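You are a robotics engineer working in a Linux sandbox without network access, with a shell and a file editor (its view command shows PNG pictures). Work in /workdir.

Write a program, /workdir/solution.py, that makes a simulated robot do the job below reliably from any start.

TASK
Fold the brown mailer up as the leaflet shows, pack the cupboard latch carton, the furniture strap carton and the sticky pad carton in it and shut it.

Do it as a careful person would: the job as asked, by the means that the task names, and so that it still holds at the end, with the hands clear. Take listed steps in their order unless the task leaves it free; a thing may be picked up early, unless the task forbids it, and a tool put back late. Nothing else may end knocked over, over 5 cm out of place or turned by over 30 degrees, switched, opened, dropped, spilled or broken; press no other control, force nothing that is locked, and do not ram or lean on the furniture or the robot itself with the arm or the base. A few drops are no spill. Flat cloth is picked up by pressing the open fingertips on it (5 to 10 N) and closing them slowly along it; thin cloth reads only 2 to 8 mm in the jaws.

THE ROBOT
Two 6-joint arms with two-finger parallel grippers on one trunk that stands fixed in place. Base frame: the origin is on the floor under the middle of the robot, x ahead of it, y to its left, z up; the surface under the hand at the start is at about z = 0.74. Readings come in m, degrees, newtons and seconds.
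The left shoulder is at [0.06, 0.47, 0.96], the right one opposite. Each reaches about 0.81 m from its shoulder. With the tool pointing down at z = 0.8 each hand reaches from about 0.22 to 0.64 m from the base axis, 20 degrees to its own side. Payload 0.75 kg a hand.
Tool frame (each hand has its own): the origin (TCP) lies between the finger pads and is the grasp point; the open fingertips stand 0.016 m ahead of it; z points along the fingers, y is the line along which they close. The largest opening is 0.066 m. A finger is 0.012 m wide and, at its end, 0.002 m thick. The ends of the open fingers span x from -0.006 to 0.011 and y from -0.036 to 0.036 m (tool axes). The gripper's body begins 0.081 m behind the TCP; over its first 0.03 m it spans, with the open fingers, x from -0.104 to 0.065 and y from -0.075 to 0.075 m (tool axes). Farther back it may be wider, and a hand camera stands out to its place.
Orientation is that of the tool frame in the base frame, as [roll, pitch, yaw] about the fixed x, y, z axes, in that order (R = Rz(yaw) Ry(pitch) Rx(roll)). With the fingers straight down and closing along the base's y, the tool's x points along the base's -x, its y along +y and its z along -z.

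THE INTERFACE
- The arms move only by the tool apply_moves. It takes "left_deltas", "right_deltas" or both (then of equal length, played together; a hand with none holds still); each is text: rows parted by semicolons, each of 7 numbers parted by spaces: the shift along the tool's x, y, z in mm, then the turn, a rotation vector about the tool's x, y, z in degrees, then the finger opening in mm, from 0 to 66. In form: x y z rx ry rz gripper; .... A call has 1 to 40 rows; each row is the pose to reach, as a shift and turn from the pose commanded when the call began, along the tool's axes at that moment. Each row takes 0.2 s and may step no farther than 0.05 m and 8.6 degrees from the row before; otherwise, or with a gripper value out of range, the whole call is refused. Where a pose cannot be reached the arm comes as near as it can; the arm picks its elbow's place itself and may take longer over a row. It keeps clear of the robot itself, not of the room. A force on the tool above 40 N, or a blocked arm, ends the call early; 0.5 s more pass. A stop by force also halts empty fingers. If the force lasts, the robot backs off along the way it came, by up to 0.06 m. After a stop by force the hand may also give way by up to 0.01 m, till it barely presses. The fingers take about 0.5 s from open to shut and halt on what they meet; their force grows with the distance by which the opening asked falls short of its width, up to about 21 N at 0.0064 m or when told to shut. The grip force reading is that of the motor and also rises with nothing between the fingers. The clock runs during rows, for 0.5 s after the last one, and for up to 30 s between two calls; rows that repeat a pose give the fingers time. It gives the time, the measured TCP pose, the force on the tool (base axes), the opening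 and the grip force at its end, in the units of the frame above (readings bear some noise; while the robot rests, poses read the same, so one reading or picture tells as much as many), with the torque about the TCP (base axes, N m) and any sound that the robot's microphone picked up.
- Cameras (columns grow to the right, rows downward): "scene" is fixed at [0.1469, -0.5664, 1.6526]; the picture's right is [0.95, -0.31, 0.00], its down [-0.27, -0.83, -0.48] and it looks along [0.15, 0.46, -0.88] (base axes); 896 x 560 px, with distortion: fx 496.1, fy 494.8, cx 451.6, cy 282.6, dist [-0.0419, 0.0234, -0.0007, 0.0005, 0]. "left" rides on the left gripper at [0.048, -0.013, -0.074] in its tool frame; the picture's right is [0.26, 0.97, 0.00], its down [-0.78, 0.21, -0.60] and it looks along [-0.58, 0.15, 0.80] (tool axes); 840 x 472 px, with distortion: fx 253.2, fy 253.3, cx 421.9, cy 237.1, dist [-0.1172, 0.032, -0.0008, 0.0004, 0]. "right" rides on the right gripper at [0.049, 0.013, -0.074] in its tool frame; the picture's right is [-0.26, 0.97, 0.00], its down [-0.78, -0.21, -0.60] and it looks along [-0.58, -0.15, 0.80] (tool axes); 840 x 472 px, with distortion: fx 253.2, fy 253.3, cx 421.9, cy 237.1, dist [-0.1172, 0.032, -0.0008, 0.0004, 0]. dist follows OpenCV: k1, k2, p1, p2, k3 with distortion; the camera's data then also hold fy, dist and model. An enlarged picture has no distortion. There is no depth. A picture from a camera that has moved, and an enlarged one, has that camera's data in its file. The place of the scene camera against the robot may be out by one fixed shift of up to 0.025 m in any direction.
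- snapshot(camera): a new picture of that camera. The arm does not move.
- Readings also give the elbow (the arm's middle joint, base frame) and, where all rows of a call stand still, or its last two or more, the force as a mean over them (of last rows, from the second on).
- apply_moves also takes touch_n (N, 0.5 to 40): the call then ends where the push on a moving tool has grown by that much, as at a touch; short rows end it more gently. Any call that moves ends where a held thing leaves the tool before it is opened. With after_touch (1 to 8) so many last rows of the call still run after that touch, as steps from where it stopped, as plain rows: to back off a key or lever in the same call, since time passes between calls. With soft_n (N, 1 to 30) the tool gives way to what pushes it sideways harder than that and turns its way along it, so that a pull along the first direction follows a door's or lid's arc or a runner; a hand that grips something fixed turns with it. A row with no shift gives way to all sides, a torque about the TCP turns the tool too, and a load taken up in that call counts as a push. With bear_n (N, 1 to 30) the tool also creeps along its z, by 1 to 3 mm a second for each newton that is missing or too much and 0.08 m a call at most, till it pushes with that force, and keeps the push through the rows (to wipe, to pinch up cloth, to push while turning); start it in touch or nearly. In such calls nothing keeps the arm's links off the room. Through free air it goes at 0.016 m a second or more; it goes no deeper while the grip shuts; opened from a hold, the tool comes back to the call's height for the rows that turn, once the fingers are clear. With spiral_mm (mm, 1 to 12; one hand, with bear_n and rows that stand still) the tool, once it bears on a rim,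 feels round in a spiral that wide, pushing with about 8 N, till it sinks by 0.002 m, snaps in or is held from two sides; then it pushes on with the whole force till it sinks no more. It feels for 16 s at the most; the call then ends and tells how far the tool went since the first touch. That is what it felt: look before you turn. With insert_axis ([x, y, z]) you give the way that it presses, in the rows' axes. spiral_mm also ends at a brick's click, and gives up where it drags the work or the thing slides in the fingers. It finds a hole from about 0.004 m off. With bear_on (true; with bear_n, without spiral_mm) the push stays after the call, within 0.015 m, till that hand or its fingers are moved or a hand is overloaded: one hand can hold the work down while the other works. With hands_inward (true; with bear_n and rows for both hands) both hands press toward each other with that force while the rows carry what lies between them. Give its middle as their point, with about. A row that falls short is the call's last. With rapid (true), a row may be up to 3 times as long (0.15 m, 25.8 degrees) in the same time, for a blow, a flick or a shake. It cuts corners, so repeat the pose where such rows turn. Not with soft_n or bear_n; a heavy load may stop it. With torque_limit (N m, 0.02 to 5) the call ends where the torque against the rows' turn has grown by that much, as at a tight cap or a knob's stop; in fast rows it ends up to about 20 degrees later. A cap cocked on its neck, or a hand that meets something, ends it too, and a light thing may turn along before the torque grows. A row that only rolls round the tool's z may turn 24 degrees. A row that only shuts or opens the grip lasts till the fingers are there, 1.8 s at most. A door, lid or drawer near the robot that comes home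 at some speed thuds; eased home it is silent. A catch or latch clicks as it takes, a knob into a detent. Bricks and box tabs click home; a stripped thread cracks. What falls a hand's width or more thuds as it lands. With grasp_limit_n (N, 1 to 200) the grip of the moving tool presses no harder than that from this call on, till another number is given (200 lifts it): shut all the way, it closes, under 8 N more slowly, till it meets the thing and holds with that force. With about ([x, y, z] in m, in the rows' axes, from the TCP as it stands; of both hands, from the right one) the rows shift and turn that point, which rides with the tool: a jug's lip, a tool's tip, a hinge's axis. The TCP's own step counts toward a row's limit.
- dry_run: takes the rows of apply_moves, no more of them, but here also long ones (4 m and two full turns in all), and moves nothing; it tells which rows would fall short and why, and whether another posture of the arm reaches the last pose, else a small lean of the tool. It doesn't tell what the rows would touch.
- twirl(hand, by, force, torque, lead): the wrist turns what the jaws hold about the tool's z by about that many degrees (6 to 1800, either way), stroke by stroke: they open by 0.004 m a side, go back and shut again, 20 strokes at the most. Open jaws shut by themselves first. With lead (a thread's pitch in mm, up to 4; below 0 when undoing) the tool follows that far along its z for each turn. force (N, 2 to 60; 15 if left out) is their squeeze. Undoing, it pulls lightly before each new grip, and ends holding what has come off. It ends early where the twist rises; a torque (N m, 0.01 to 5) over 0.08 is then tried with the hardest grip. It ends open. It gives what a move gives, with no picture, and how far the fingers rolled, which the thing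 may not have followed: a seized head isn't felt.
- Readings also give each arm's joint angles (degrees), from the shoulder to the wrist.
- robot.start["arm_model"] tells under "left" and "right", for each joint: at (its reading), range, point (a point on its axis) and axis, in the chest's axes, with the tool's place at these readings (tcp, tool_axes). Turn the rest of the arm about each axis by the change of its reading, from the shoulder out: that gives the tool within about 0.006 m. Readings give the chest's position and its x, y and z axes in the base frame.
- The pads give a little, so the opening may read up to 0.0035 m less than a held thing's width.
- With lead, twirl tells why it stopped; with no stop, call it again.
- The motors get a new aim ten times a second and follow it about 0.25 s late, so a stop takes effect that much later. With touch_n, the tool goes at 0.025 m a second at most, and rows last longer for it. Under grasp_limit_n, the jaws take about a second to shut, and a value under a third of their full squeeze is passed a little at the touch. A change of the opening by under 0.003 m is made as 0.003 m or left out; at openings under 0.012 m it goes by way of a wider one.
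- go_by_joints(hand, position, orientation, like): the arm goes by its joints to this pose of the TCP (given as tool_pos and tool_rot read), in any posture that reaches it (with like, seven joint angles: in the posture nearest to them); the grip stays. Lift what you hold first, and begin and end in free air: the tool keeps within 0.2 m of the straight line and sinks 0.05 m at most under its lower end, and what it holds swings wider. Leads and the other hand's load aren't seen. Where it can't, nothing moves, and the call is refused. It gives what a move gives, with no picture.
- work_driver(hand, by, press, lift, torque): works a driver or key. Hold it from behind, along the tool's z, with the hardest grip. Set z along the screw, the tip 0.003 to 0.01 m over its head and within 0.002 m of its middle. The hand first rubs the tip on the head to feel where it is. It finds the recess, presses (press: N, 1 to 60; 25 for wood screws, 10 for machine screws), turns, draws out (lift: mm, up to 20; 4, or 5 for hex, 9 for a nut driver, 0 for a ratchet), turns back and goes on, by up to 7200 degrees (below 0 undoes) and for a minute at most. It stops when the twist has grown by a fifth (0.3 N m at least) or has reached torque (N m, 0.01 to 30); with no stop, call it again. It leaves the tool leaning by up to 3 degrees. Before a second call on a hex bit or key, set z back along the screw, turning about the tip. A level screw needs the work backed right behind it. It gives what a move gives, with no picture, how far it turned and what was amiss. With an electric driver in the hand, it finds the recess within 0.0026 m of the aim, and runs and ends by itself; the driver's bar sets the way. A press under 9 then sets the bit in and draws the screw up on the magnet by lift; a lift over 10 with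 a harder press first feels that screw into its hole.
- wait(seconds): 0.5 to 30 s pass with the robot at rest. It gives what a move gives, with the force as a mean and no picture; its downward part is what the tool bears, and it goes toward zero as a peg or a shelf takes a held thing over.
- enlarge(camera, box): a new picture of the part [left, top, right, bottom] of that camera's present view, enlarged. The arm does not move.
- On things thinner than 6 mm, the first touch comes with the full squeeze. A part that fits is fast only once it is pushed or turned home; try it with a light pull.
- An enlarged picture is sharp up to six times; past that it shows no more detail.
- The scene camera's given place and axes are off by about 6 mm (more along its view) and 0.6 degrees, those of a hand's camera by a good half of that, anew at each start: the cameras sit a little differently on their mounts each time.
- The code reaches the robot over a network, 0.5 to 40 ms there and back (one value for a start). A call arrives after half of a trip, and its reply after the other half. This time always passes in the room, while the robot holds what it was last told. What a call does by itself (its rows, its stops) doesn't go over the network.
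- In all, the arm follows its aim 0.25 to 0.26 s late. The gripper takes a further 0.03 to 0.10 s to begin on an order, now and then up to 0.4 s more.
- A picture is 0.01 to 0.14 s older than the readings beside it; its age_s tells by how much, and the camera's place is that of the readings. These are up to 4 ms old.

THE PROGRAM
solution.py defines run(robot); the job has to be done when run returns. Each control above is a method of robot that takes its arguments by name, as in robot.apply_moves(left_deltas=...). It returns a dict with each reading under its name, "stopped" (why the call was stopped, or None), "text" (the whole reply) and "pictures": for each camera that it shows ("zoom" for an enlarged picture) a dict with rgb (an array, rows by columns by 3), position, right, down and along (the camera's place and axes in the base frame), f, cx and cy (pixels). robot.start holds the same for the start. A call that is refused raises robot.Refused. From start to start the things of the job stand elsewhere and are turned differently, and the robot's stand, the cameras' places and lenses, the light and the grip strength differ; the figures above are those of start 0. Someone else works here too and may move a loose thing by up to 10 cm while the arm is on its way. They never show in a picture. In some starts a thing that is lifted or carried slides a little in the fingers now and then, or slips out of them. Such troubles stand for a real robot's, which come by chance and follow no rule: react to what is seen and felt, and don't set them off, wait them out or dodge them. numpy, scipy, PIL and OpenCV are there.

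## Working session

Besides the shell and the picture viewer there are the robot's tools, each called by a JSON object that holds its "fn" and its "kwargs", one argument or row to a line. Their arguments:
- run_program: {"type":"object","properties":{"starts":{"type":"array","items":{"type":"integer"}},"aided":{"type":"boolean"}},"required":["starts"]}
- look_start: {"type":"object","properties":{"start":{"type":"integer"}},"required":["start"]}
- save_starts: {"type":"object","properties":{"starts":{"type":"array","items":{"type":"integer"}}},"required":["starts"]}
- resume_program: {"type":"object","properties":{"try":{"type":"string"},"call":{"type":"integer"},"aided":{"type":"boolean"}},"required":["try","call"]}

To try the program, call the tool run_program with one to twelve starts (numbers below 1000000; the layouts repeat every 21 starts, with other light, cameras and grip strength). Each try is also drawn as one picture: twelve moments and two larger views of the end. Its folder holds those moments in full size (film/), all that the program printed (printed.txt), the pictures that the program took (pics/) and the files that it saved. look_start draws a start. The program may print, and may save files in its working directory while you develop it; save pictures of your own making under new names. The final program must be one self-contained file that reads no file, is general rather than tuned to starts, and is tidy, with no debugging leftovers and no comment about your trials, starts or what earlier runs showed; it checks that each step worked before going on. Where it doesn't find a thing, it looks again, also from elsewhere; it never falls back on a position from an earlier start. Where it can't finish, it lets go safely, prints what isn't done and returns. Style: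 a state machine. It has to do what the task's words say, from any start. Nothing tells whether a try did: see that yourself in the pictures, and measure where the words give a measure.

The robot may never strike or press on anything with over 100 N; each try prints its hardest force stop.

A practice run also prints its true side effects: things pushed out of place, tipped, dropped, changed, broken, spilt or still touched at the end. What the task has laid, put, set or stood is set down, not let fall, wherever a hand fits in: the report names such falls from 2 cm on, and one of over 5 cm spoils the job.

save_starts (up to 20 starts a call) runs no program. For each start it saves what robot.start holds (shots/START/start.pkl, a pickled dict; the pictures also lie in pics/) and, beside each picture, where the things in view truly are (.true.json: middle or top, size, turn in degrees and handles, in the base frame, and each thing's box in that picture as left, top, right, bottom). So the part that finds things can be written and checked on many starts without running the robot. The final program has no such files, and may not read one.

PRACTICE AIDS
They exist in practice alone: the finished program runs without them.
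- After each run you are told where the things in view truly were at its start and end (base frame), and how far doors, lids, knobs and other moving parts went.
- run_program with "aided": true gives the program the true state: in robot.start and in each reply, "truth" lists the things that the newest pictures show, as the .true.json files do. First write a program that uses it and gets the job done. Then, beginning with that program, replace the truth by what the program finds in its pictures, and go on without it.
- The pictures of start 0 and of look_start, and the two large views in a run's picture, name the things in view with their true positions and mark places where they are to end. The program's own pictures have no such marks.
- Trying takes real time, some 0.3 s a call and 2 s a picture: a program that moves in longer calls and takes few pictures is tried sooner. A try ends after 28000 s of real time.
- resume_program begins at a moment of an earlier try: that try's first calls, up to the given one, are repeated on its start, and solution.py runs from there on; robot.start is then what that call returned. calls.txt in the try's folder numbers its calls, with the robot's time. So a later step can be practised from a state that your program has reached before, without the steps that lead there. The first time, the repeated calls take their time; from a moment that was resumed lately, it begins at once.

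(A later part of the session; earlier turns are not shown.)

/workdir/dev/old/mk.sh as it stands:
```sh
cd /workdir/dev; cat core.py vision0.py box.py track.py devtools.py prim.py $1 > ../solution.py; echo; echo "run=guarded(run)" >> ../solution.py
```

```bash
cd /workdir/dev && sh mk.sh final && cmp ../solution.py final_v1.py && echo same; wc ../solution.py; ls /workdir; ls /workdir/runs | tail -20; cat mk.sh
```

```text
{"tries":3,"stop":8}
same
 1872 12066 98189 ../solution.py
__pycache__
dev
pics
poses.npy
runs
shots
solution.py
start0
v
069_start56
069_start59
070_start44
070_start48
070_start52
070_start54
070_start57
070_start59
071_start110
071_start113
071_start116
071_start118
071_start123
071_start20
072_start210
072_start213
072_start219
072_start222
072_start226
072_start229
# mk.sh [final] | mk.sh '{"stop":3}'
cd /workdir/dev; cat core.py vision0.py box.py track.py find.py job.py > clean.py
if [ "$1" = final ]; then cp clean.py ../solution.py; else cat clean.py harness.py > ../solution.py; echo "${1:-{\}}" > cfg.json; fi
python3 -m py_compile ../solution.py && cat cfg.json
```

```bash
cd /workdir/dev && wc -l core.py vision0.py box.py track.py find.py job.py && sed -n 1,420p job.py
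```

```text
  370 core.py
  209 vision0.py
   66 box.py
  195 track.py
  101 find.py
  931 job.py
 1872 total


# ---------------------------------------------------------------- plans

# Where the mailer's base is put: while it is flat, while its walls are folded, and while its lid is worked on.
FLAT_PLACE, WALL_PLACE, LID_PLACE = on_table(294, 0, 0), on_table(400, 0, 0), on_table(335, 0, 0)
WORK_WIDTH, WORK_DEPTH = 320, 600

# Poses of the left hand (x, y, z, yaw and leans); the right hand mirrors them.
LOOKOUTS = [(290, 270, 1000, 180, 14, 0), (400, 330, 930, 180, 14, 0), (300, 150, 1020, 180, 14, -12)]
ROUGH_SIGHTS = [(340, 90, 840, 120, 0, 5), (300, 60, 890, 170, -5, 0), (400, 120, 850, 60, 15, 0), (350, 160, 870, 100, 0, -15),
                (320, 100, 820, 130, 10, 25)]
FINE_SIGHTS = [(340, 90, 830, 120, 0, 5), (380, 40, 800, 130, -15, 20), (300, 120, 790, 90, 0, 25), (440, 80, 800, 10, 10, 10),
               (280, 30, 800, 190, 15, 5), (330, 60, 790, 40, -10, 15), (370, 140, 810, 180, 0, 45)]

ENDS = {"back": 1, "front": -1}
WALLS = [f"{end} wall" for end in ENDS]
SLIDE_SPOTS = [(0, 190), (35, 190), (0, 135), (190, 110), (90, 115), (150, 60)]

# While a wall swings up by its ear: the wall's angle, the ear's angle, and how far the hand rises above the ear's crease.
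SWING_STOPS = (0, 30, 60, 90, 110, 130, 150)
SWING_EAR = {"back": (50, 42, 25, 0, -25, -48, -62), "front": (50, 42, 25, 0, -25, -45, -55)}
SWING_RISE = {"back": (15,) * 7, "front": (0, 10, 24, 29, 29, 29, 29)}

# The angles of a side's three creases: rolled in, sprung out again, raised and flat.
ROLLED, SPRUNG, RAISED, FLAT = (90.0, 93.0, 87.0), (50.0, 38.0, 68.0), (45.0, 10.0, 10.0), (0.0, 0.0, 0.0)

# Corners of the gripper's rail, camera and counterweight, from the fingertips.
GRIPPER = np.array([(x, y * s, -z) for xs, y, zs in (((-22, 18), 75, (81, 110)), ((25, 65), 22, (90, 125)), ((-107, -30), 22, (116, 156)))
                    for x in xs for z in zs for s in (1, 0, -1)])
STAND_FRONT, STAND_TOP, FOOT_RADIUS = 170, 833, 100
TAB_GRIP, CARTON_GRIP, FULL_GRIP, PINCH_DEPTH = 6, 9, 200, 9.5


def side_creases(arm):
    return [f"{arm.name} {part}" for part in ("outer wall", "wall top", "inner wall")]


def gap(points, others):
    """The least level distance between two sets of points."""
    return cKDTree(points[:, :2]).query(others[:, :2])[0].min()


def gap_to_blank(carton, pose):
    outline = np.float32(OUTLINE)
    return -max(cv2.pointPolygonTest(outline, (p[0], p[1]), True) for p in pose.inverse()(carton.footprint()))


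def room_to_stand(pose, side):
    """How far a gripper keeps from the robot's stand and from its arm's foot."""
    points = pose(GRIPPER)
    to_stand = np.hypot(np.maximum(points[:, 0] - STAND_FRONT, 0), np.maximum(points[:, 2] - STAND_TOP, 0))
    return min(to_stand.min(), (np.linalg.norm(points[:, :2] - (60, 470 * side), axis=1) - FOOT_RADIUS).min())


class Grasp:
    """A hand's pose on a carton, in the carton's frame, and its opening before it shuts."""

    def __init__(self, pose, opening, upright):
        self.pose, self.opening, self.upright = pose, opening, upright


def grasps(arm, carton, others):
    """Ways to take a carton across its width that the arm can reach, the plainest first."""
    length, width, height = carton.size
    found = []
    for lean, tilt, end, along, opening in itertools.product(
            (0, 12, -12, 24, -24), (0, 7, -7), (1, -1), (0, 0.16, -0.16), (min(66, width + 22), width + 9)):
        held = Pose((along * length, 0, height - PINCH_DEPTH), turn((tilt, lean, 0)) @ tool_axes(Z, end * X))
        pose = carton.pose * held
        q = arm.joints_for(pose, vec(40, 0, 100, 0, 70, 0))
        if q is None or (q < JOINT_LOW + 8).any() or (q > JOINT_HIGH - 4).any() or room_to_stand(pose, arm.side) < 10:
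            continue
        tips = pose([(x, y * (opening / 2 + 2), 0) for x in (-6, 6) for y in (1, -1)])
        blocked = any((np.abs(other.pose.inverse()(tips)[:, :2]) < other.size[:2] / 2 + 2).all(1).any() for other in others)
        cost = 100 * blocked + abs(lean) + 3 * abs(tilt) + 30 * abs(along) + 4 * (opening < width + 10) + abs(q[5]) / 100
        found.append((cost, Grasp(held, opening, lean == tilt == 0)))
    return [grasp for _, grasp in sorted(found, key=lambda item: item[0])]


# ---------------------------------------------------------------- skills

class Hands:
    """What the two hands can see and do."""

    def __init__(self, robot):
        self.robot, self.motion = robot, Motion(robot)
        self.arms = self.left, self.right = [self.motion.arms[name] for name in SIDE]
        self.box, self.cartons, self.packed, self.rounds, self.held = None, {}, [], [], None

    def other(self, arm):
        return self.right if arm is self.left else self.left

    # ---- moving

    def go(self, arm, *ways, step=25.0, **options):
        """A move through free air."""
        self.motion.move({arm: ways}, step, **options)

    def work(self, arm, *ways, step=10.0, **options):
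        """A move in touch with something."""
        self.motion.move({arm: ways}, step, free=False, **options)

    def travel(self, poses):
        """Takes each hand, open, to a pose in the clear: it first gets there and then turns, if it can."""
        paths = {}
        for arm, pose in poses.items():
            there = Way(pose, 66, roomy=True)
            options = [[Pose(pose.p, arm.goal.R), there], [Pose(arm.goal.p * (1, 1, 0) + pose.p[2] * Z, arm.goal.R), there], [there]]
            paths[arm] = next((ways for ways in options if self.motion.reaches(arm, *ways)), None)
            if paths[arm] is None:
                self.motion.swing(arm, pose, vec(50, 0, 100, 0, 70, 0))
                paths[arm] = [there]
        self.motion.move(paths, 35)

    def stand_by(self, *arms):
        """Puts the hands beside the mailer, with their cameras on it."""
        x, y = np.clip(self.box.pose.p[:2] - (15, 0), (280, -80), (400, 80))
        self.travel({arm: Pose((x, y + 235 * arm.side, 905), tool_axes((0, 0.3 * arm.side, 1), arm.side * Y)) for arm in arms or self.arms})

    def release(self, arm, back=80):
        """Stops pushing, opens the fingers if they pinch something and draws the hand back along itself."""
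        pose, pinching = arm.pose, arm.opening < arm.width - 1
        ways = [Way(pose, push=(0, 0, 0))] + [Way(opening=min(66, arm.width + 28), dwell=2)] * int(pinching)
        for distance in (back, back / 2, 0):
            if self.motion.reaches(arm, *ways, pose * Pose(-distance * Z)):
                return self.work(arm, *ways, pose * Pose(-distance * Z), step=15, grasp_limit_n=FULL_GRIP)

    def bear_down(self, arm, force):
        """Presses down till about this force is read, the joints' friction included."""
        self.work(arm, Way(push=(10 - force) * Z))
        lacking = force - np.linalg.norm(arm.force)
        if abs(lacking) > 2:
            self.work(arm, Way(push=self.motion.push[arm.name] - np.clip(lacking, -10, 8) * Z))

    def pinch(self, arm, way, what, least=1.0, most=4.0, step=10.0):
        """Shuts the fingers and checks by their opening that they hold the card."""
        self.work(arm, way, Way(opening=0, dwell=2), step=step)
        self.check_pinch(arm, what, least, most)

    @staticmethod
    def check_pinch(arm, what, least=1.0, most=4.0):
        if not least < arm.width < most:
            raise Trouble(f"the {arm.name} hand does not hold the {what}")

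    # ---- seeing

    def view(self, arm):
        self.motion.come_to_rest()
        return View(self.robot.snapshot(camera=arm.name)["pictures"][arm.name], arm.camera_pose(), (arm.eye, arm.width))

    def scene(self):
        return View(self.robot.snapshot(camera="scene")["pictures"]["scene"])

    def look(self, arms=None, reach=8, seek=None, loose=None, guesses=({},)):
        """Fits the mailer's model to the hand cameras' pictures: its place within `reach`, the creases in `seek` within the spans
        given and those in `loose` by a little, from each guess at the angles. Where it is not there, it is sought farther off."""
        sights, fits = [Sight(self.view(arm), arm.hue) for arm in arms or self.arms], []
        for radius in (0, reach, 40, 130):
            fits += [fit_mailer(sights, self.box.bent(guess), radius, seek or {}, loose or {}) for guess in guesses]
            box, met, tried = max(fits, key=lambda fit: fit[1] - 0.35 * fit[2] - 0.3 * np.linalg.norm(fit[0].pose.p - self.box.pose.p))
            if radius and met > 0.55 * max(tried, 60):
                break
        if met < 0.35 * max(tried, 60):
            raise Trouble("the mailer is not seen where it should be")
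        self.box.pose, self.box.angles = box.pose, box.angles

    def look_in_place(self, arms=None, **options):
        """Like look, for a hand that is already close to the mailer."""
        before = self.box.pose
        self.look(arms, **options)
        if np.linalg.norm(self.box.pose.p - before.p) > 25 or abs(wrap(self.box.pose.yaw - before.yaw)) > 12:
            raise Trouble("the mailer has moved")

    def expect(self, name, low, high, redo=None):
        if not low <= self.box.angles[name] <= high:
            raise Trouble(f"the {name} stands at {self.box.angles[name]:.0f} degrees", redo)

    def lookouts(self):
        """Pictures of the table from one lookout after another."""
        for x, y, z, yaw, lean_x, lean_y in LOOKOUTS:
            self.travel({arm: Pose((x, y * arm.side, z), grip_axes(yaw, lean_x, lean_y * arm.side)) for arm in self.arms})
            yield [self.view(arm) for arm in self.arms]

    def find_cartons(self, names):
        """Finds the cartons on the table, from more lookouts till each is seen whole."""
        seen = {name: [] for name in names}
        for views in self.lookouts():
            for name in names:
                seen[name] += filter(None, (seek_carton(view, name) for view in views))
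            if all(any(carton.misfit < 3 for carton in seen[name]) for name in names):
                break
        for name in names:
            found = min(seen[name], key=lambda carton: carton.misfit, default=None) or seek_carton(self.scene(), name)
            if found is None:
                raise Trouble(f"the {name} is not in view")
            self.cartons[name] = found

    def measure_arms(self, poses):
        """Looks at the flat blank from several poses, and fits the arms' errors and the blank's place to what is seen."""
        sights = []
        for arm in self.arms:
            views = []
            for x, y, z, yaw, lean_x, lean_y in poses:
                way = Way(Pose((x, y * arm.side + self.box.pose.p[1] / 2, z), grip_axes(yaw * arm.side, lean_x, lean_y * arm.side)), 66)
                if self.motion.reaches(arm, way):
                    self.go(arm, way, step=35)
                    views.append((self.view(arm), arm.joints))
            self.stand_by(arm)
            own = [(arm, q, *seen) for view, q in views for seen in [blank_from(view, self.box)] if seen]
            eye = fit_eye(arm, [view for view, _ in views]) if len(own) >= 3 else None
            if eye is None:
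                raise Trouble(f"the {arm.name} camera does not see the flat mailer well enough")
            arm.eye, arm.hue, sights = eye, card_hue([view for view, _ in views], self.box), sights + own
        errors, pose, misfits = calibrate(self.arms, self.rounds + [(self.box.pose, sights)])
        if np.percentile(misfits, 75) > 4:
            raise Trouble("the views of the flat mailer do not agree")
        self.rounds.append((pose, sights))
        self.box.pose, (self.left.calibration, self.right.calibration) = pose, errors

    # ---- holding and moving the mailer

    def slide(self, target, within, within_angle):
        """Slides the mailer over the table under both hands' fingertips till it lies near the target."""
        cartons = np.vstack([carton.footprint() for carton in self.loose_cartons()])
        riding = self.box.pose.inverse()(cartons)
        for slack in (1, 1, 1.3, 1.6, 2, 2):
            start = self.box.pose
            d = target.minus(start)
            if np.linalg.norm(d[:2]) < slack * within and abs(d[5]) < slack * within_angle:
                return
            path = [start.nudged(d * np.r_[min(1, 3 * t) if d[0] < 0 else t, [t] * 5]) for t in np.linspace(0, 1, 7)]
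            spots = SLIDE_SPOTS[:3] if self.box.angles["back wall"] > 20 else SLIDE_SPOTS
            tracks = {}
            for arm in self.arms:
                options = [[Pose(pose((u, v * arm.side, CARD)), tool_axes((0.2, 0, 1), arm.side * Y)) for pose in path] for u, v in spots
                           if gap(start([(u, v * arm.side, 0)]), np.vstack([cartons, start(riding)])) > 25]
                tracks[arm] = next((track for track in options if min(p.p[0] for p in track) > 252 and self.motion.reaches(arm, *track)), None)
                if tracks[arm] is None:
                    raise Trouble(f"the {arm.name} hand cannot reach the mailer")
            self.motion.move({arm: [Way(track[0].shifted(70 * Z), 66)] for arm, track in tracks.items()}, 35)
            self.look()
            if np.linalg.norm(self.box.pose.p - start.p) > 12:
                continue
            self.motion.move({arm: [Way(track[0].shifted(26 * Z), 0, step=25), Way(track[0], step=5), Way(push=-12 * Z)]
                              for arm, track in tracks.items()}, free=False)
            self.motion.move({arm: [Way(b, push=6 * unit(b.p - a.p + 1e-6) - 12 * Z) for a, b in zip(track, track[1:])]
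                              for arm, track in tracks.items()}, 8, free=False)
            self.motion.move({arm: [Way(arm.pose, push=(0, 0, 0)), arm.pose.shifted(50 * Z)] for arm in self.arms}, 15, free=False)
            self.box.pose = start.nudged(0.8 * d)
            self.stand_by()
            self.look(reach=12 + 0.3 * np.linalg.norm(d[:2]) + abs(d[5]))
        raise Trouble("the mailer does not slide to its place")

    def hold_base(self, arm, u, v, lean=0.2):
        """Presses the shut fingers on card that lies flat; v counts toward the hand's own side, and so does its camera."""
        def at(back, v, z):
            return self.box.pose * Pose((u - back, v * arm.side, z), tool_axes((0, lean * arm.side, 1), arm.side * Y))

        self.go(arm, Way(at(15, max(v, 230), 140), roomy=True), Way(at(10, v, 110), 66), step=35)
        self.look_in_place()
        self.go(arm, Way(at(10, v, 100), 0, dwell=1), at(0, v, 70), at(0, v, 10), step=30)
        self.work(arm, at(0, v, CARD), step=4)
        self.bear_down(arm, 26)

    def lift_off(self, arm):
        """Takes a holding hand up out of the mailer and to its side."""
        self.work(arm, Way(arm.pose, push=(0, 0, 0)), arm.pose.shifted(20 * Z), Way(arm.pose.shifted((-8, 0, 100)), step=30))

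    def press_ears(self, arm, ends):
        """Stands the fingertips on ears of the hand's side and takes them inward and down, which draws their walls upright."""
        side, walls = arm.side, [f"{end} wall" for end in ends]

        def on(share, up=0, **more):
            box = self.box.bent({wall: (1 - share) * self.box.angles[wall] + 89 * share for wall in walls})
            tips = np.array([box.panel(f"{arm.name} {end} ear")((113.5 * ENDS[end], 131 * side, CARD / 2)) for end in ends])
            opening = np.clip(np.linalg.norm(tips[0] - tips[-1]) + 3 * share - 1.7, 0, 66) * (len(ends) - 1)
            return Way(Pose(tips.mean(0) + up * Z, box.pose.R @ tool_axes((0, 0.3 * side, 1), -side * Y)), opening, **more)

        self.go(arm, on(0, 35), on(0, 10, dwell=2))
        self.motion.settle(arm)
        self.work(arm, on(0), Way(push=-4.5 * len(ends) * Z, dwell=1), step=3)
        if arm.pose.p[2] < arm.goal.p[2] - 6:
            raise Trouble(f"the {arm.name} hand has missed the ears")
        self.work(arm, *[on(share, dwell=1) for share in (0.25, 0.5, 0.75, 1)], step=2)

    def hold_ears(self, arm):
        """Holds the mailer down and its front and back walls upright, by both ears of the hand's side."""
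        hover = self.box.pose * Pose((0, 88 * arm.side, 128), tool_axes((0, 0.3 * arm.side, 1), -arm.side * Y))
        creases = dict(seek=dict.fromkeys(WALLS, 24), loose={f"{arm.name} {end} ear": 4 for end in ENDS})
        self.go(arm, Way(hover.shifted((-15, 130 * arm.side, 20)), roomy=True), Way(hover, 66), step=35)
        self.look_in_place(**creases)
        for end in ENDS:
            if self.box.angles[f"{end} wall"] < 71:
                self.press_ears(arm, [end])
                self.work(arm, Way(arm.pose, push=(0, 0, 0)), arm.pose.shifted(30 * Z), step=5)
                self.go(arm, Way(hover, 66))
                self.look_in_place(**creases)
        self.press_ears(arm, ENDS)
        self.bear_down(arm, 26)
        self.box.angles.update(dict.fromkeys(WALLS, 84.0))
        self.look_in_place(**creases)
        for wall in WALLS:
            self.expect(wall, 80, 97)
        lacking = 175 - sum(self.box.angles[wall] for wall in WALLS)
        if abs(lacking) > 5:
            self.work(arm, Way(arm.goal.shifted(-0.36 * lacking * Z), arm.opening - lacking, dwell=2))
        self.box.angles.update(dict.fromkeys(WALLS, 90.0))

    def hold_side(self, arm, target=None):
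        """Pinches the finished side wall, takes the mailer to the target by it, and presses it on the table."""
        def at(pose, z, v=90):
            return pose * Pose((-22 - 0.35 * (z - 52), v * arm.side, z), tool_axes((-0.35, 0, 1), X))

        self.go(arm, Way(at(self.box.pose, 140, 190), roomy=True), Way(at(self.box.pose, 110), 66), step=35)
        self.look_in_place()
        self.go(arm, Way(at(self.box.pose, 100), 40), at(self.box.pose, 52))
        self.pinch(arm, Way(), "side wall", 6, 12)
        if target:
            self.work(arm, at(target, 52), step=15)
            self.box.pose = target
        self.bear_down(arm, 22)

    def hold_top(self, arm):
        """Presses on top of a side wall from outside, clear of the lid's way."""
        def at(v, z):
            return self.box.pose * Pose((0, v * arm.side, z), tool_axes((0, 0.75 * arm.side, 1), -X))

        self.go(arm, Way(at(170, 140), roomy=True), at(115, 105), step=35)
        self.look_in_place()
        self.go(arm, Way(at(90.5, 80), 0, dwell=2))
        self.motion.settle(arm)
        self.work(arm, at(90.5, 71), step=4)
        self.bear_down(arm, 22)

    # ---- folding

    def lift_edge(self, arm, creases, u, v, top):
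        """Bends up a flap that lies flat, by the friction of one fingertip on its edge, so that the edge stays off the table."""
        self.go(arm, Way(self.box.pose * Pose((u, (v - 18) * arm.side, 50), tool_axes((0, 0.15 * arm.side, 1), -X)), 50, roomy=True), step=35)
        self.look_in_place()
        base, name = self.box.pose, creases[-1]
        out = base.R @ Y * arm.side

        def at(angle, beyond, z, **more):
            edge = self.box.bent(dict.fromkeys(creases, angle / len(creases))).panel(name)((u, (v + beyond) * arm.side, z))
            axes = base.R @ rot_x(-arm.side * (8 + angle / 3)) @ tool_axes(Z, -X)
            return Way(finger_at(edge, axes, 50, out), 50, **more)

        self.go(arm, at(0, 6, 30), at(0, 6, 10))
        self.motion.settle(arm)
        self.work(arm, at(0, 6, 0, step=3), Way(push=-5 * Z))
        self.work(arm, at(0, 0, 0, push=-6 * out - 4 * Z, step=2), Way(push=-6 * out - 2 * Z, dwell=1))
        for angle in range(10, top + 1, 10):
            self.work(arm, at(angle, 0, 1, push=-6 * (out * cos(angle) + Z * sin(angle))), step=5)
        self.work(arm, at(top, 8, 1, push=(0, 0, 0)), at(45, 30, 1))
        self.box.angles.update(dict.fromkeys(creases, 18 / len(creases)))
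        self.look_in_place([arm], seek={name: 21}, loose=dict.fromkeys(creases, 5))
        if self.box.panel(name)((u, v * arm.side, 0))[2] < TABLE + 7:
            raise Trouble(f"the {name} did not come up")

    def swing_wall(self, arm, end):
        """Pinches the root of a wall's ear and swings the wall well past upright, so that it stays up."""
        box, holder, side, sign = self.box, self.other(arm), arm.side, ENDS[end]
        wall, ear, radius = f"{end} wall", f"{arm.name} {end} ear", 47

        def fork(angle, opening=0, out=9, z=CARD / 2, **more):
            rise = np.interp(angle, SWING_STOPS, SWING_RISE[end])
            panel = box.bent({wall: angle, ear: np.interp(angle, SWING_STOPS, SWING_EAR[end])}).panel(ear)
            axes = tool_axes((sign * sin(rise), side * cos(rise), 0), -X)
            return Way(panel * Pose((sign * (56.5 + radius), side * (90 + out), z), axes), opening, **more)

        def bending(angle, inward=0):
            axes = box.bent({wall: angle}).panel(wall).R
            return axes[:, 2] * (1.8 * angle + 24) / radius - sign * inward * axes[:, 0]

        def under(beyond, below):
            panel = box.bent({ear: np.interp(start, SWING_STOPS, SWING_EAR[end])}).panel(ear)
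            point = edge() + panel.R @ (0, side * beyond, -below)
            return Way(finger_at(np.maximum(point, (-np.inf, -np.inf, TABLE + 2.5)), fork(start).pose.R, 36, -panel.R[:, 2]), 36)

        def edge():
            return box.panel(ear)((sign * (56.5 + radius), side * 141.5, 0))

        self.hold_base(holder, -30 if end == "back" else -17, 15, lean=0.15)
        if edge()[2] < TABLE + 7:
            self.lift_edge(arm, [ear], 101 * sign, 141.5, 50)
        start = max(0.0, box.angles[wall])
        self.go(arm, Way(under(45, 7).pose, 36, roomy=True), under(12, 7))
        self.motion.settle(arm, within=1.2)
        self.work(arm, under(-11, 7), fork(start, 30, 32, 15), fork(start, 14, 22, 6), fork(start, 14, 9, 6), step=7)
        self.pinch(arm, fork(start), ear)
        box.angles[wall] = 45.0
        self.work(arm, *[fork(a, push=bending(a)) for a in range(10, 91, 10) if a > start])
        self.check_pinch(arm, ear)
        box.angles[wall], radius = 90.0, np.clip(arm.pose.p[2] - TABLE - CARD / 2, 35, 50)
        if end == "back":
            holding = WALL_PLACE * box.pose.inverse() * holder.goal
            box.pose = WALL_PLACE
            self.work(holder, Way(push=5 * unit(holding.p - holder.goal.p) - 9 * Z))
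            self.motion.move({holder: [holding, Way(push=-12 * Z)], arm: [fork(90, push=bending(90))]}, 10, free=False)
            self.look(reach=20)
        self.work(arm, fork(92, push=bending(92, 6)))
        self.lift_off(holder)
        on_flap = box.pose * Pose((0, -210 * side, CARD), tool_axes((0, -0.38 * side, 1), -side * Y))
        self.go(holder, on_flap.shifted((-30, 0, 90)), on_flap.shifted(8 * Z), step=35)
        self.work(holder, on_flap, step=4)
        self.bear_down(holder, 24)
        self.work(arm, *[fork(a, push=bending(a, 4)) for a in np.linspace(92, 135, 6)[1:]])
        self.work(arm, fork(143, push=bending(143, 2) - 4 * Z), fork(150, push=bending(150, 2) - 10 * Z))
        box.angles[wall] = 80.0
        self.work(arm, *[fork(a, push=bending(a) * (a - 80) / 70) for a in range(140, 79, -10)])
        self.work(arm, fork(80, 36, dwell=2), fork(80, 36).pose * Pose(-85 * Z), step=15)
        self.lift_off(holder)

    def fold_ear(self, arm, end):
        """Sweeps an ear in against its wall and pinches it flat there, so that it springs back to a right angle."""
        side, sign, name = arm.side, ENDS[end], f"{arm.name} {end} ear"
        wall, upright = (box.panel(f"{end} wall") for box in (self.box, self.box.bent({"front wall": 94})))
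```

```bash
cd /workdir/dev && sed -n 420,700p job.py
```

```text
        def at(y, z, opening, late=0.0, back=0, **more):
            rise, height = (33 - 10 * late, 18 + 20 * late) if end == "back" else (43, 18)
            axes = (upright if y > 35 else wall).R @ tool_axes((sign * sin(rise), side * cos(rise), 0), -X)
            point = wall((sign * (56.5 + height), side * (90 + y), z)) - back * axes[:, 2]
            return Way(finger_at(point, axes, opening, wall.R[:, 2]), opening, **more)

        behind = min(-12, 52 * sin(self.box.angles[name]) - 16)
        self.go(arm, Way(Pose(self.box.pose((0, 230 * side, 110)), at(0, 0, 0).pose.R), 0, roomy=True, step=35),
                at(38, behind, 0, back=70), at(38, behind, 0))
        self.work(arm, at(38, 8, 0), at(30, 22, 0), at(17, 29, 0), at(13, 34, 44, step=3.5), at(0, 37, 46))
        self.work(arm, at(-16, 30, 35, 0.4), at(-25, 18, 22, 1))
        self.work(arm, at(-25, CARD / 2, 0, 1), Way(dwell=2), step=8)
        self.work(arm, at(-20, 30, 36, 1, dwell=1), at(0, 37, 46, 1), at(0, 37, 46, 1, back=90), step=15)
        self.box.angles[name] = 90.0

    def raise_side(self, arm):
        """Gets a finger under the edge of a side flap, and bends the flap up till it stays well off the table."""
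        box, side = self.box, arm.side
        outer, top, inner = side_creases(arm)

        def at(angle, beyond, below):
            point = box.bent({outer: angle}).panel(inner)((-3, side * (234.8 + beyond), -below))
            axes = box.pose.R @ rot_x(-side * 30) @ tool_axes(Z, -X)
            return Way(finger_at(np.maximum(point, (-np.inf, -np.inf, TABLE + 2.5)), axes, 40, box.pose.R @ Y * side), 40)

        if box.panel(inner)((0, 234.8 * side, 0))[2] < TABLE + 7:
            self.lift_edge(arm, [top, inner], -3, 234.8, 60)
        start = box.angles[outer]
        self.go(arm, Way(at(start, 15, 0).pose.shifted(30 * Z), 40, roomy=True), at(start, 15, 9))
        self.motion.settle(arm, within=1.5)
        self.work(arm, at(start, -12, 9), *[at(angle, -14, 6) for angle in (8, 20, 32, 44, 56) if angle > start], step=8)
        self.work(arm, at(45, -8, 14), at(32, 30, 14), box.pose * Pose((-3, 250 * side, 105), tool_axes((0, 0.7 * side, 1), -X)), step=15)
        box.angles[outer] = 20.0
        self.look_in_place([arm], seek={outer: 24}, loose={top: 3, inner: 6})
        self.expect(outer, 10, 70)

    def roll_side(self, arm):
        """Stands a raised side flap up, rolls it over the ears and presses its tabs into the slots of the base."""
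        box, side, base = self.box, arm.side, self.box.pose
        outer, top, inner = side_creases(arm)
        out = base.R @ Y * side

        def axes(lean, forward=0.0):
            return base.R @ rot_x(-side * lean) @ tool_axes((-forward, 0, 1), -X)

        def pusher(angle):
            panel = box.bent({outer: angle, top: 10, inner: 25}).panel(inner)
            return Way(finger_at(panel((-3, side * (183.1 - angle / 15), 0)), axes(48), 24, -out), 24)

        def fork(v, z, opening, lean, inward=0, down=0, **more):
            pose = finger_at(base((-3, side * v, z)), axes(lean, 0.4 * min(1, 1.2 - lean / 40)), opening, out)
            return Way(pose, opening, push=-inward * out - down * Z, **more)

        _, v, z = base.inverse()(box.panel(inner)((0, side * 234.8, 0))) * (1, side, 1)
        if box.angles[top] + box.angles[inner] > 70:
            self.go(arm, Way(fork(200, 100, 0, 48).pose, 24, roomy=True), fork(170, 42, 24, 48))
            self.work(arm, fork(125, 46, 24, 48), fork(105, 60, 24, 48))
        else:
            self.go(arm, Way(fork(v + 28, z + 25, 0, 48).pose, 0, roomy=True))
            self.work(arm, fork(v + 12, z - 19, 0, 48), fork(v - 8, z - 19, 0, 48), fork(min(v - 8, 190), 55, 0, 48),
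                      fork(min(v - 8, 160), 62, 0, 48), step=12)
            self.work(arm, *map(pusher, (55, 67, 79, 90)))
        self.work(arm, fork(94.8, 62, 24, 48, 6, 3, dwell=1), step=4)
        self.work(arm, fork(94.8, 56, 24, 48, 6, 8), fork(94.8, 45, 24, 48, 4, 14, dwell=1), step=3)
        box.angles.update(zip(side_creases(arm), ROLLED))
        self.work(arm, fork(95.5, 45, 36, 25), fork(97, 32, 42, 5), fork(101, 24, 46, -7), step=6)
        for _ in range(3):
            self.work(arm, fork(98, 22, 32, -7), fork(96, 22, 17, -7, dwell=1), step=1.5)
            self.work(arm, fork(90, 22, 0, -7, step=3), fork(90, 15, 0, -7, 0, 7, dwell=2), step=1, grasp_limit_n=TAB_GRIP)
            if self.motion.clicks < 2:
                self.work(arm, fork(90, 15, 0, -7, 0, 10, dwell=2), step=3, grasp_limit_n=FULL_GRIP)
            self.work(arm, Way(arm.pose, push=-4 * Z), Way(opening=20, dwell=2), fork(98, 20, 30, -7), step=4, grasp_limit_n=FULL_GRIP)
            if self.motion.clicks >= 2:
                break
        self.work(arm, fork(104, 20, 36, 0), fork(104, 90, 36, 0))
        self.go(arm, fork(100, 100, 0, 0), fork(90, 100, 0, 48), fork(79, 82, 0, 48), step=20)
        self.work(arm, fork(79, 71, 0, 48, 0, 3), fork(79, 68, 0, 48, 0, 18, dwell=1), step=3)
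        self.work(arm, Way(arm.pose, push=(0, 0, 0)), fork(85, 100, 0, 48), fork(150, 120, 0, 48))

    def fold_tuck(self, arm):
        """Pinches the tuck flap, folds it over and bends the lid back with it, clear of the opening."""
        box, side = self.box, arm.side

        def fork(lid, tuck, opening=0, back=0, force=0.0, **more):
            bent = box.bent({"lid": lid, "tuck flap": tuck})
            flap = bent.panel("tuck flap")
            pose = flap * Pose((279.3, 62 * side, CARD / 2), tool_axes((0.36, side, 0), X)) * Pose(-back * Z)
            return Way(pose, opening, push=force * unit(bent.hinge("lid")[0] - flap((279.3, 0, CARD / 2))), **more)

        lid, tuck = box.angles["lid"], box.angles["tuck flap"]
        self.go(arm, fork(lid, tuck, 40, 110, roomy=True, step=30), fork(lid, tuck, 40), step=15)
        self.pinch(arm, fork(lid, tuck), "tuck flap")
        box.angles.update({"lid": -20.0, "tuck flap": 40.0})
        self.work(arm, *[fork(min(lid, -t / 3), t, force=t / 20) for t in (10, 20, 40, 60, 75, 90, 100, 110, 120, 130) if t > tuck])
        self.check_pinch(arm, "tuck flap")
        self.work(arm, fork(-50, 115, force=3), *[fork(a, 100) for a in (-65, -75, -85)], step=12)
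        box.angles.update({"lid": -42.0, "tuck flap": 68.0})
        self.work(arm, *[fork(*pair) for pair in np.linspace((-85, 100), (-42, 68), 5)[1:]],
                  fork(-42, 68, 40, dwell=2), fork(-42, 68, 40, 110), step=12)

    def fold_wing(self, arm):
        """Swings a wing of the lid in by its edge, then pinches it flat on the lid, so that it springs back to a right angle."""
        box, side, name, lid = self.box, arm.side, f"{arm.name} lid wing", self.box.panel("lid")
        slant = np.clip(69 + box.angles["lid"], 15, 38)

        def fork(angle, opening=0, back=0, force=0.0, **more):
            wing = box.bent({name: angle}).panel(name)
            pose = wing * Pose((188, 126 * side, CARD / 2), tool_axes((sin(slant), side * cos(slant), 0), -X)) * Pose(-back * Z)
            return Way(pose, opening, push=force * wing.R[:, 2], **more)

        def at(angle, radius, opening, back=0, force=0.0, **more):
            axes = lid.R @ tool_axes((0.27, side, 0), -X)
            point = lid((178, side * (82 + radius * cos(angle)), CARD / 2 + radius * sin(angle))) - back * axes[:, 2]
            return Way(finger_at(point, axes, opening, lid.R[:, 2]), opening, push=force * lid.R @ (0, -side * sin(angle), cos(angle)), **more)

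        start = box.angles[name]
        if start < 40:
            self.go(arm, fork(start, 40, 60, roomy=True, step=30), fork(start, 40), step=15)
            self.pinch(arm, fork(start), name)
            box.angles[name] = 58.0
            self.work(arm, *[fork(a, force=0.3 + a / 60) for a in np.linspace(start, 112, 9)[1:]])
            self.work(arm, fork(90, force=1), fork(62), fork(62, 30, dwell=2), fork(62, 30, 40), step=15)
        self.go(arm, at(40, 46, 54, 50, roomy=True), at(40, 46, 54), step=20)
        self.work(arm, at(65, 44, 54), at(90, 43, 54, force=1), at(117, 40, 44, force=1.5), at(145, 36, 28, force=1.5))
        self.work(arm, at(180, 30, 0, dwell=2), step=8)
        self.work(arm, at(125, 42, 44, dwell=1), at(90, 44, 54), at(60, 50, 54, 70), step=15)
        box.angles[name] = 90.0

    def bring_lid_over(self, arm):
        """Pushes the lid from behind over the opening, so that it stays leaning forward."""
        box, side = self.box, arm.side
        axes = box.pose.R @ tool_axes((0.2, side, 0.55), Z)

        def on(angle, behind=2, v=58, force=0.0):
            lid = box.bent({"lid": angle}).panel("lid")
            return Way(Pose(lid((212, side * v, -behind)), axes), 0, push=force * lid.R[:, 2])

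        start = box.angles["lid"]
        self.go(arm, Way(Pose(box.pose((0, side * 190, 150)), axes), roomy=True), on(start, 32, 150), on(start, 32))
        box.angles["lid"] = 32.0
        self.work(arm, on(start / 2, 10, force=0.5), *[on(a, 5 if a < 10 else 2, force=1 + a / 80) for a in (0, 15, 30, 45, 60, 70, 78) if a > start], step=12)
        self.work(arm, on(60), on(45), on(30), on(22), on(22, v=170), step=12)

    def close_lid(self, arm):
        """With one finger on the lid and one on the tuck flap, leads the flap in behind the front wall and presses the lid home."""
        box, side, base = self.box, arm.side, self.box.pose

        def fork(lid, tuck, forces=(0, 0), on_lid=40, off=0, spread=False, **more):
            bent = box.bent({"lid": lid, "tuck flap": tuck})
            panels = bent.panel("lid"), bent.panel("tuck flap")
            back, front = (base.inverse()(panel((235.3 + d, 20 * side, -off))) for panel, d in zip(panels, (-on_lid, 35)))
            front = back - 62 * vec(cos(15), 0, sin(15)) if spread else front
            axes = tool_axes(np.cross(unit(back - front), Y) + 0.35 * side * Y, side * Y)
            return Way(base * Pose((back + front) / 2, axes), min(66, np.linalg.norm(back - front)),
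                       push=sum(force * panel.R[:, 2] for force, panel in zip(forces, panels)), **more)

        lid, tuck = box.angles["lid"], box.angles["tuck flap"]
        if lid < 62:
            self.go(arm, Way(fork(lid, tuck, off=25).pose.shifted(30 * Z), 66, roomy=True), fork(lid, tuck, off=25), fork(lid, tuck, off=5))
            self.work(arm, fork(lid + 4, tuck + 6, (0.5, 0.5)), step=8)
            self.work(arm, fork(43, 90, (1, 2)), fork(45, 105, (1, 3)), fork(46, 120, (1.2, 4), dwell=1), step=8)
            self.work(arm, fork(56, 120, (1.6, 4)), step=8)
            self.work(arm, fork(67, 114, (2, 3.5)), step=8)
            self.work(arm, fork(67, 104, (2, 1.5)), fork(68, 100, (2, 0), 30, spread=True), step=8)
        else:
            self.go(arm, fork(lid, 90, on_lid=25, off=50, spread=True, roomy=True))
        box.angles.update({"lid": 90.0, "tuck flap": 90.0})
        self.work(arm, fork(80, 90, (3, 0), 25, spread=True), fork(90, 90, (4, 0), 22, spread=True), step=8)
        self.work(arm, fork(91, 90, (12, 0), 22, spread=True, dwell=1), step=8)
        self.work(arm, fork(90, 90, (0, 0), 22, spread=True), fork(90, 90, (0, 0), 22, 50, spread=True))

    # ---- cartons

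    def loose_cartons(self, but=None):
        return [carton for name, carton in self.cartons.items() if name != but and name not in self.packed]

    def arm_for(self, carton):
        return self.left if carton.pose.p[1] > 0 else self.right

    def approach(self, arm, name):
        """Brings the open hand over a carton and looks at it from there, till it lies where the hand is aimed. Gives the grasp."""
        for _ in range(4):
            carton = self.cartons[name]
            for grasp in grasps(arm, carton, self.loose_cartons(name)):
                pose = carton.pose * grasp.pose
                hover = pose.shifted(50 * Z + 25 * pose.R[:, 0] * (1, 1, 0))
                ways = [Way(Pose(arm.goal.p * (1, 1, 0) + max(arm.goal.p[2], hover.p[2] + 30) * Z, arm.goal.R)),
                        Way(hover.shifted(30 * Z), 66, roomy=True), hover]
                if self.motion.reaches(arm, *ways, pose):
                    break
            else:
                raise Trouble(f"the {name} is out of reach")
            self.go(arm, *ways, step=35)
            seen = seek_carton(self.view(arm), name)
            if seen is None or seen.misfit > 5:
                self.find_cartons([name])
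                continue
            facing = carton.pose.yaw + wrap(seen.pose.yaw - carton.pose.yaw, 180)
            self.cartons[name] = Carton(name, Pose(seen.pose.p, rot_z(facing)), seen.size)
            if np.linalg.norm(seen.pose.p - carton.pose.p) < 12 and abs(facing - carton.pose.yaw) < 10 and (seen.size == carton.size).all():
                return grasp
        raise Trouble(f"the {name} does not stay where it is seen")

    def pick(self, arm, name, grasp):
        """Takes a carton and lifts it a little."""
        carton = self.cartons[name]
        pose = carton.pose * grasp.pose
        self.go(arm, Way(pose.shifted(22 * Z), grasp.opening, dwell=1))
        self.motion.settle(arm, within=1.2)
        self.work(arm, pose, step=6)
        if arm.pose.p[2] > pose.p[2] + 4:
            raise Trouble(f"the fingers came down on something beside the {name}")
        self.work(arm, Way(opening=0, dwell=4), grasp_limit_n=CARTON_GRIP)
        self.check_carton(arm, name)
        self.held = arm, name, pose
        self.carry(arm, name, pose.shifted(25 * Z), step=10)

    def check_carton(self, arm, name):
        if abs(arm.width - CARTONS[name][0][1] + 1) > 4:
            raise Trouble(f"the {arm.name} hand does not hold the {name}")

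    def carry(self, arm, name, *ways, step=20.0):
        self.work(arm, *ways, step=step, carrying=True)
        self.check_carton(arm, name)

    def set_down(self, arm, name, pose, spare):
        """Lowers the hand to a pose, opens it by `spare` and lifts it."""
        self.carry(arm, name, Way(pose.shifted(12 * Z), step=10), pose, step=4)
        self.work(arm, Way(opening=min(66, arm.width + spare), dwell=3), grasp_limit_n=FULL_GRIP)
        self.held = None
        self.work(arm, pose.shifted(20 * Z), Way(pose.shifted(80 * Z), step=20), step=6)

    def put_back(self):
        """Sets a carton that is still in the hand down where it was taken."""
        (arm, name, pose), self.held = self.held, None
        self.check_carton(arm, name)
        up = arm.pose.shifted(max(0, TABLE + 110 - arm.pose.p[2]) * Z)
        self.carry(arm, name, Way(up, 0), Way(pose.shifted((up.p[2] - pose.p[2]) * Z), roomy=True))
        self.set_down(arm, name, pose, 14)

    def in_the_way(self, carton):
        foot = carton.footprint()
        return gap_to_blank(carton, self.box.pose) < 12 or ((np.abs(foot[:, 1]) < WORK_WIDTH) & (foot[:, 0] < WORK_DEPTH)).any()

    def parking_place(self, arm, carton):
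        """The nearest free place beside the work area, or None."""
        facing = carton.pose.yaw - wrap(carton.pose.yaw, 180)
        spots = [carton.at(on_table(x, (WORK_WIDTH + beyond + carton.size[1] / 2) * arm.side, facing))
                 for x in range(290, 521, 15) for beyond in (15, 35, 55)]
        free = [spot for spot in spots if gap_to_blank(spot, self.box.pose) > 20
                and all(gap(spot.footprint(), other.footprint()) > 22 for other in self.loose_cartons(carton.name))]
        return min(free, key=lambda spot: abs(spot.pose.p[0] - carton.pose.p[0]) + 3 * abs(spot.pose.p[1]), default=None)

    def park(self, arm, name, grasp):
        """Moves a carton over which the hand hovers to a free place."""
        spot = self.parking_place(arm, self.cartons[name])
        if spot is None:
            raise Trouble(f"there is no free place for the {name}")
        self.pick(arm, name, grasp)
        for pose in (spot.pose, spot.pose * Pose(R=rot_z(180))):
            way = Way((pose * grasp.pose).shifted(25 * Z), roomy=True)
            if self.motion.reaches(arm, way, pose * grasp.pose) and room_to_stand(pose * grasp.pose, arm.side) > 10:
                self.carry(arm, name, way)
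                self.cartons[name] = spot.at(pose)
                break
        self.set_down(arm, name, self.cartons[name].pose * grasp.pose, 14)

    def put_in(self, arm, name, grasp):
        """Takes a carton over which the hand hovers and lays it in the mailer, on those already there."""
        floor = CARD + sum(CARTONS[other][0][2] for other in self.packed)
        self.pick(arm, name, grasp)

        def at(v, up):
            place = self.box.pose * Pose((2, v * arm.side, floor + up))
            return min((place * Pose(R=rot_z(yaw)) * grasp.pose for yaw in (90, -90)), key=lambda pose: -pose.R[1, 0] * arm.side)

        beside = at(220, 100 - floor)
        self.carry(arm, name, Way(beside.shifted(-70 * Z), roomy=True), beside)
        self.look_in_place()
        self.carry(arm, name, at(0, 100 - floor), at(0, 78 - floor))
```

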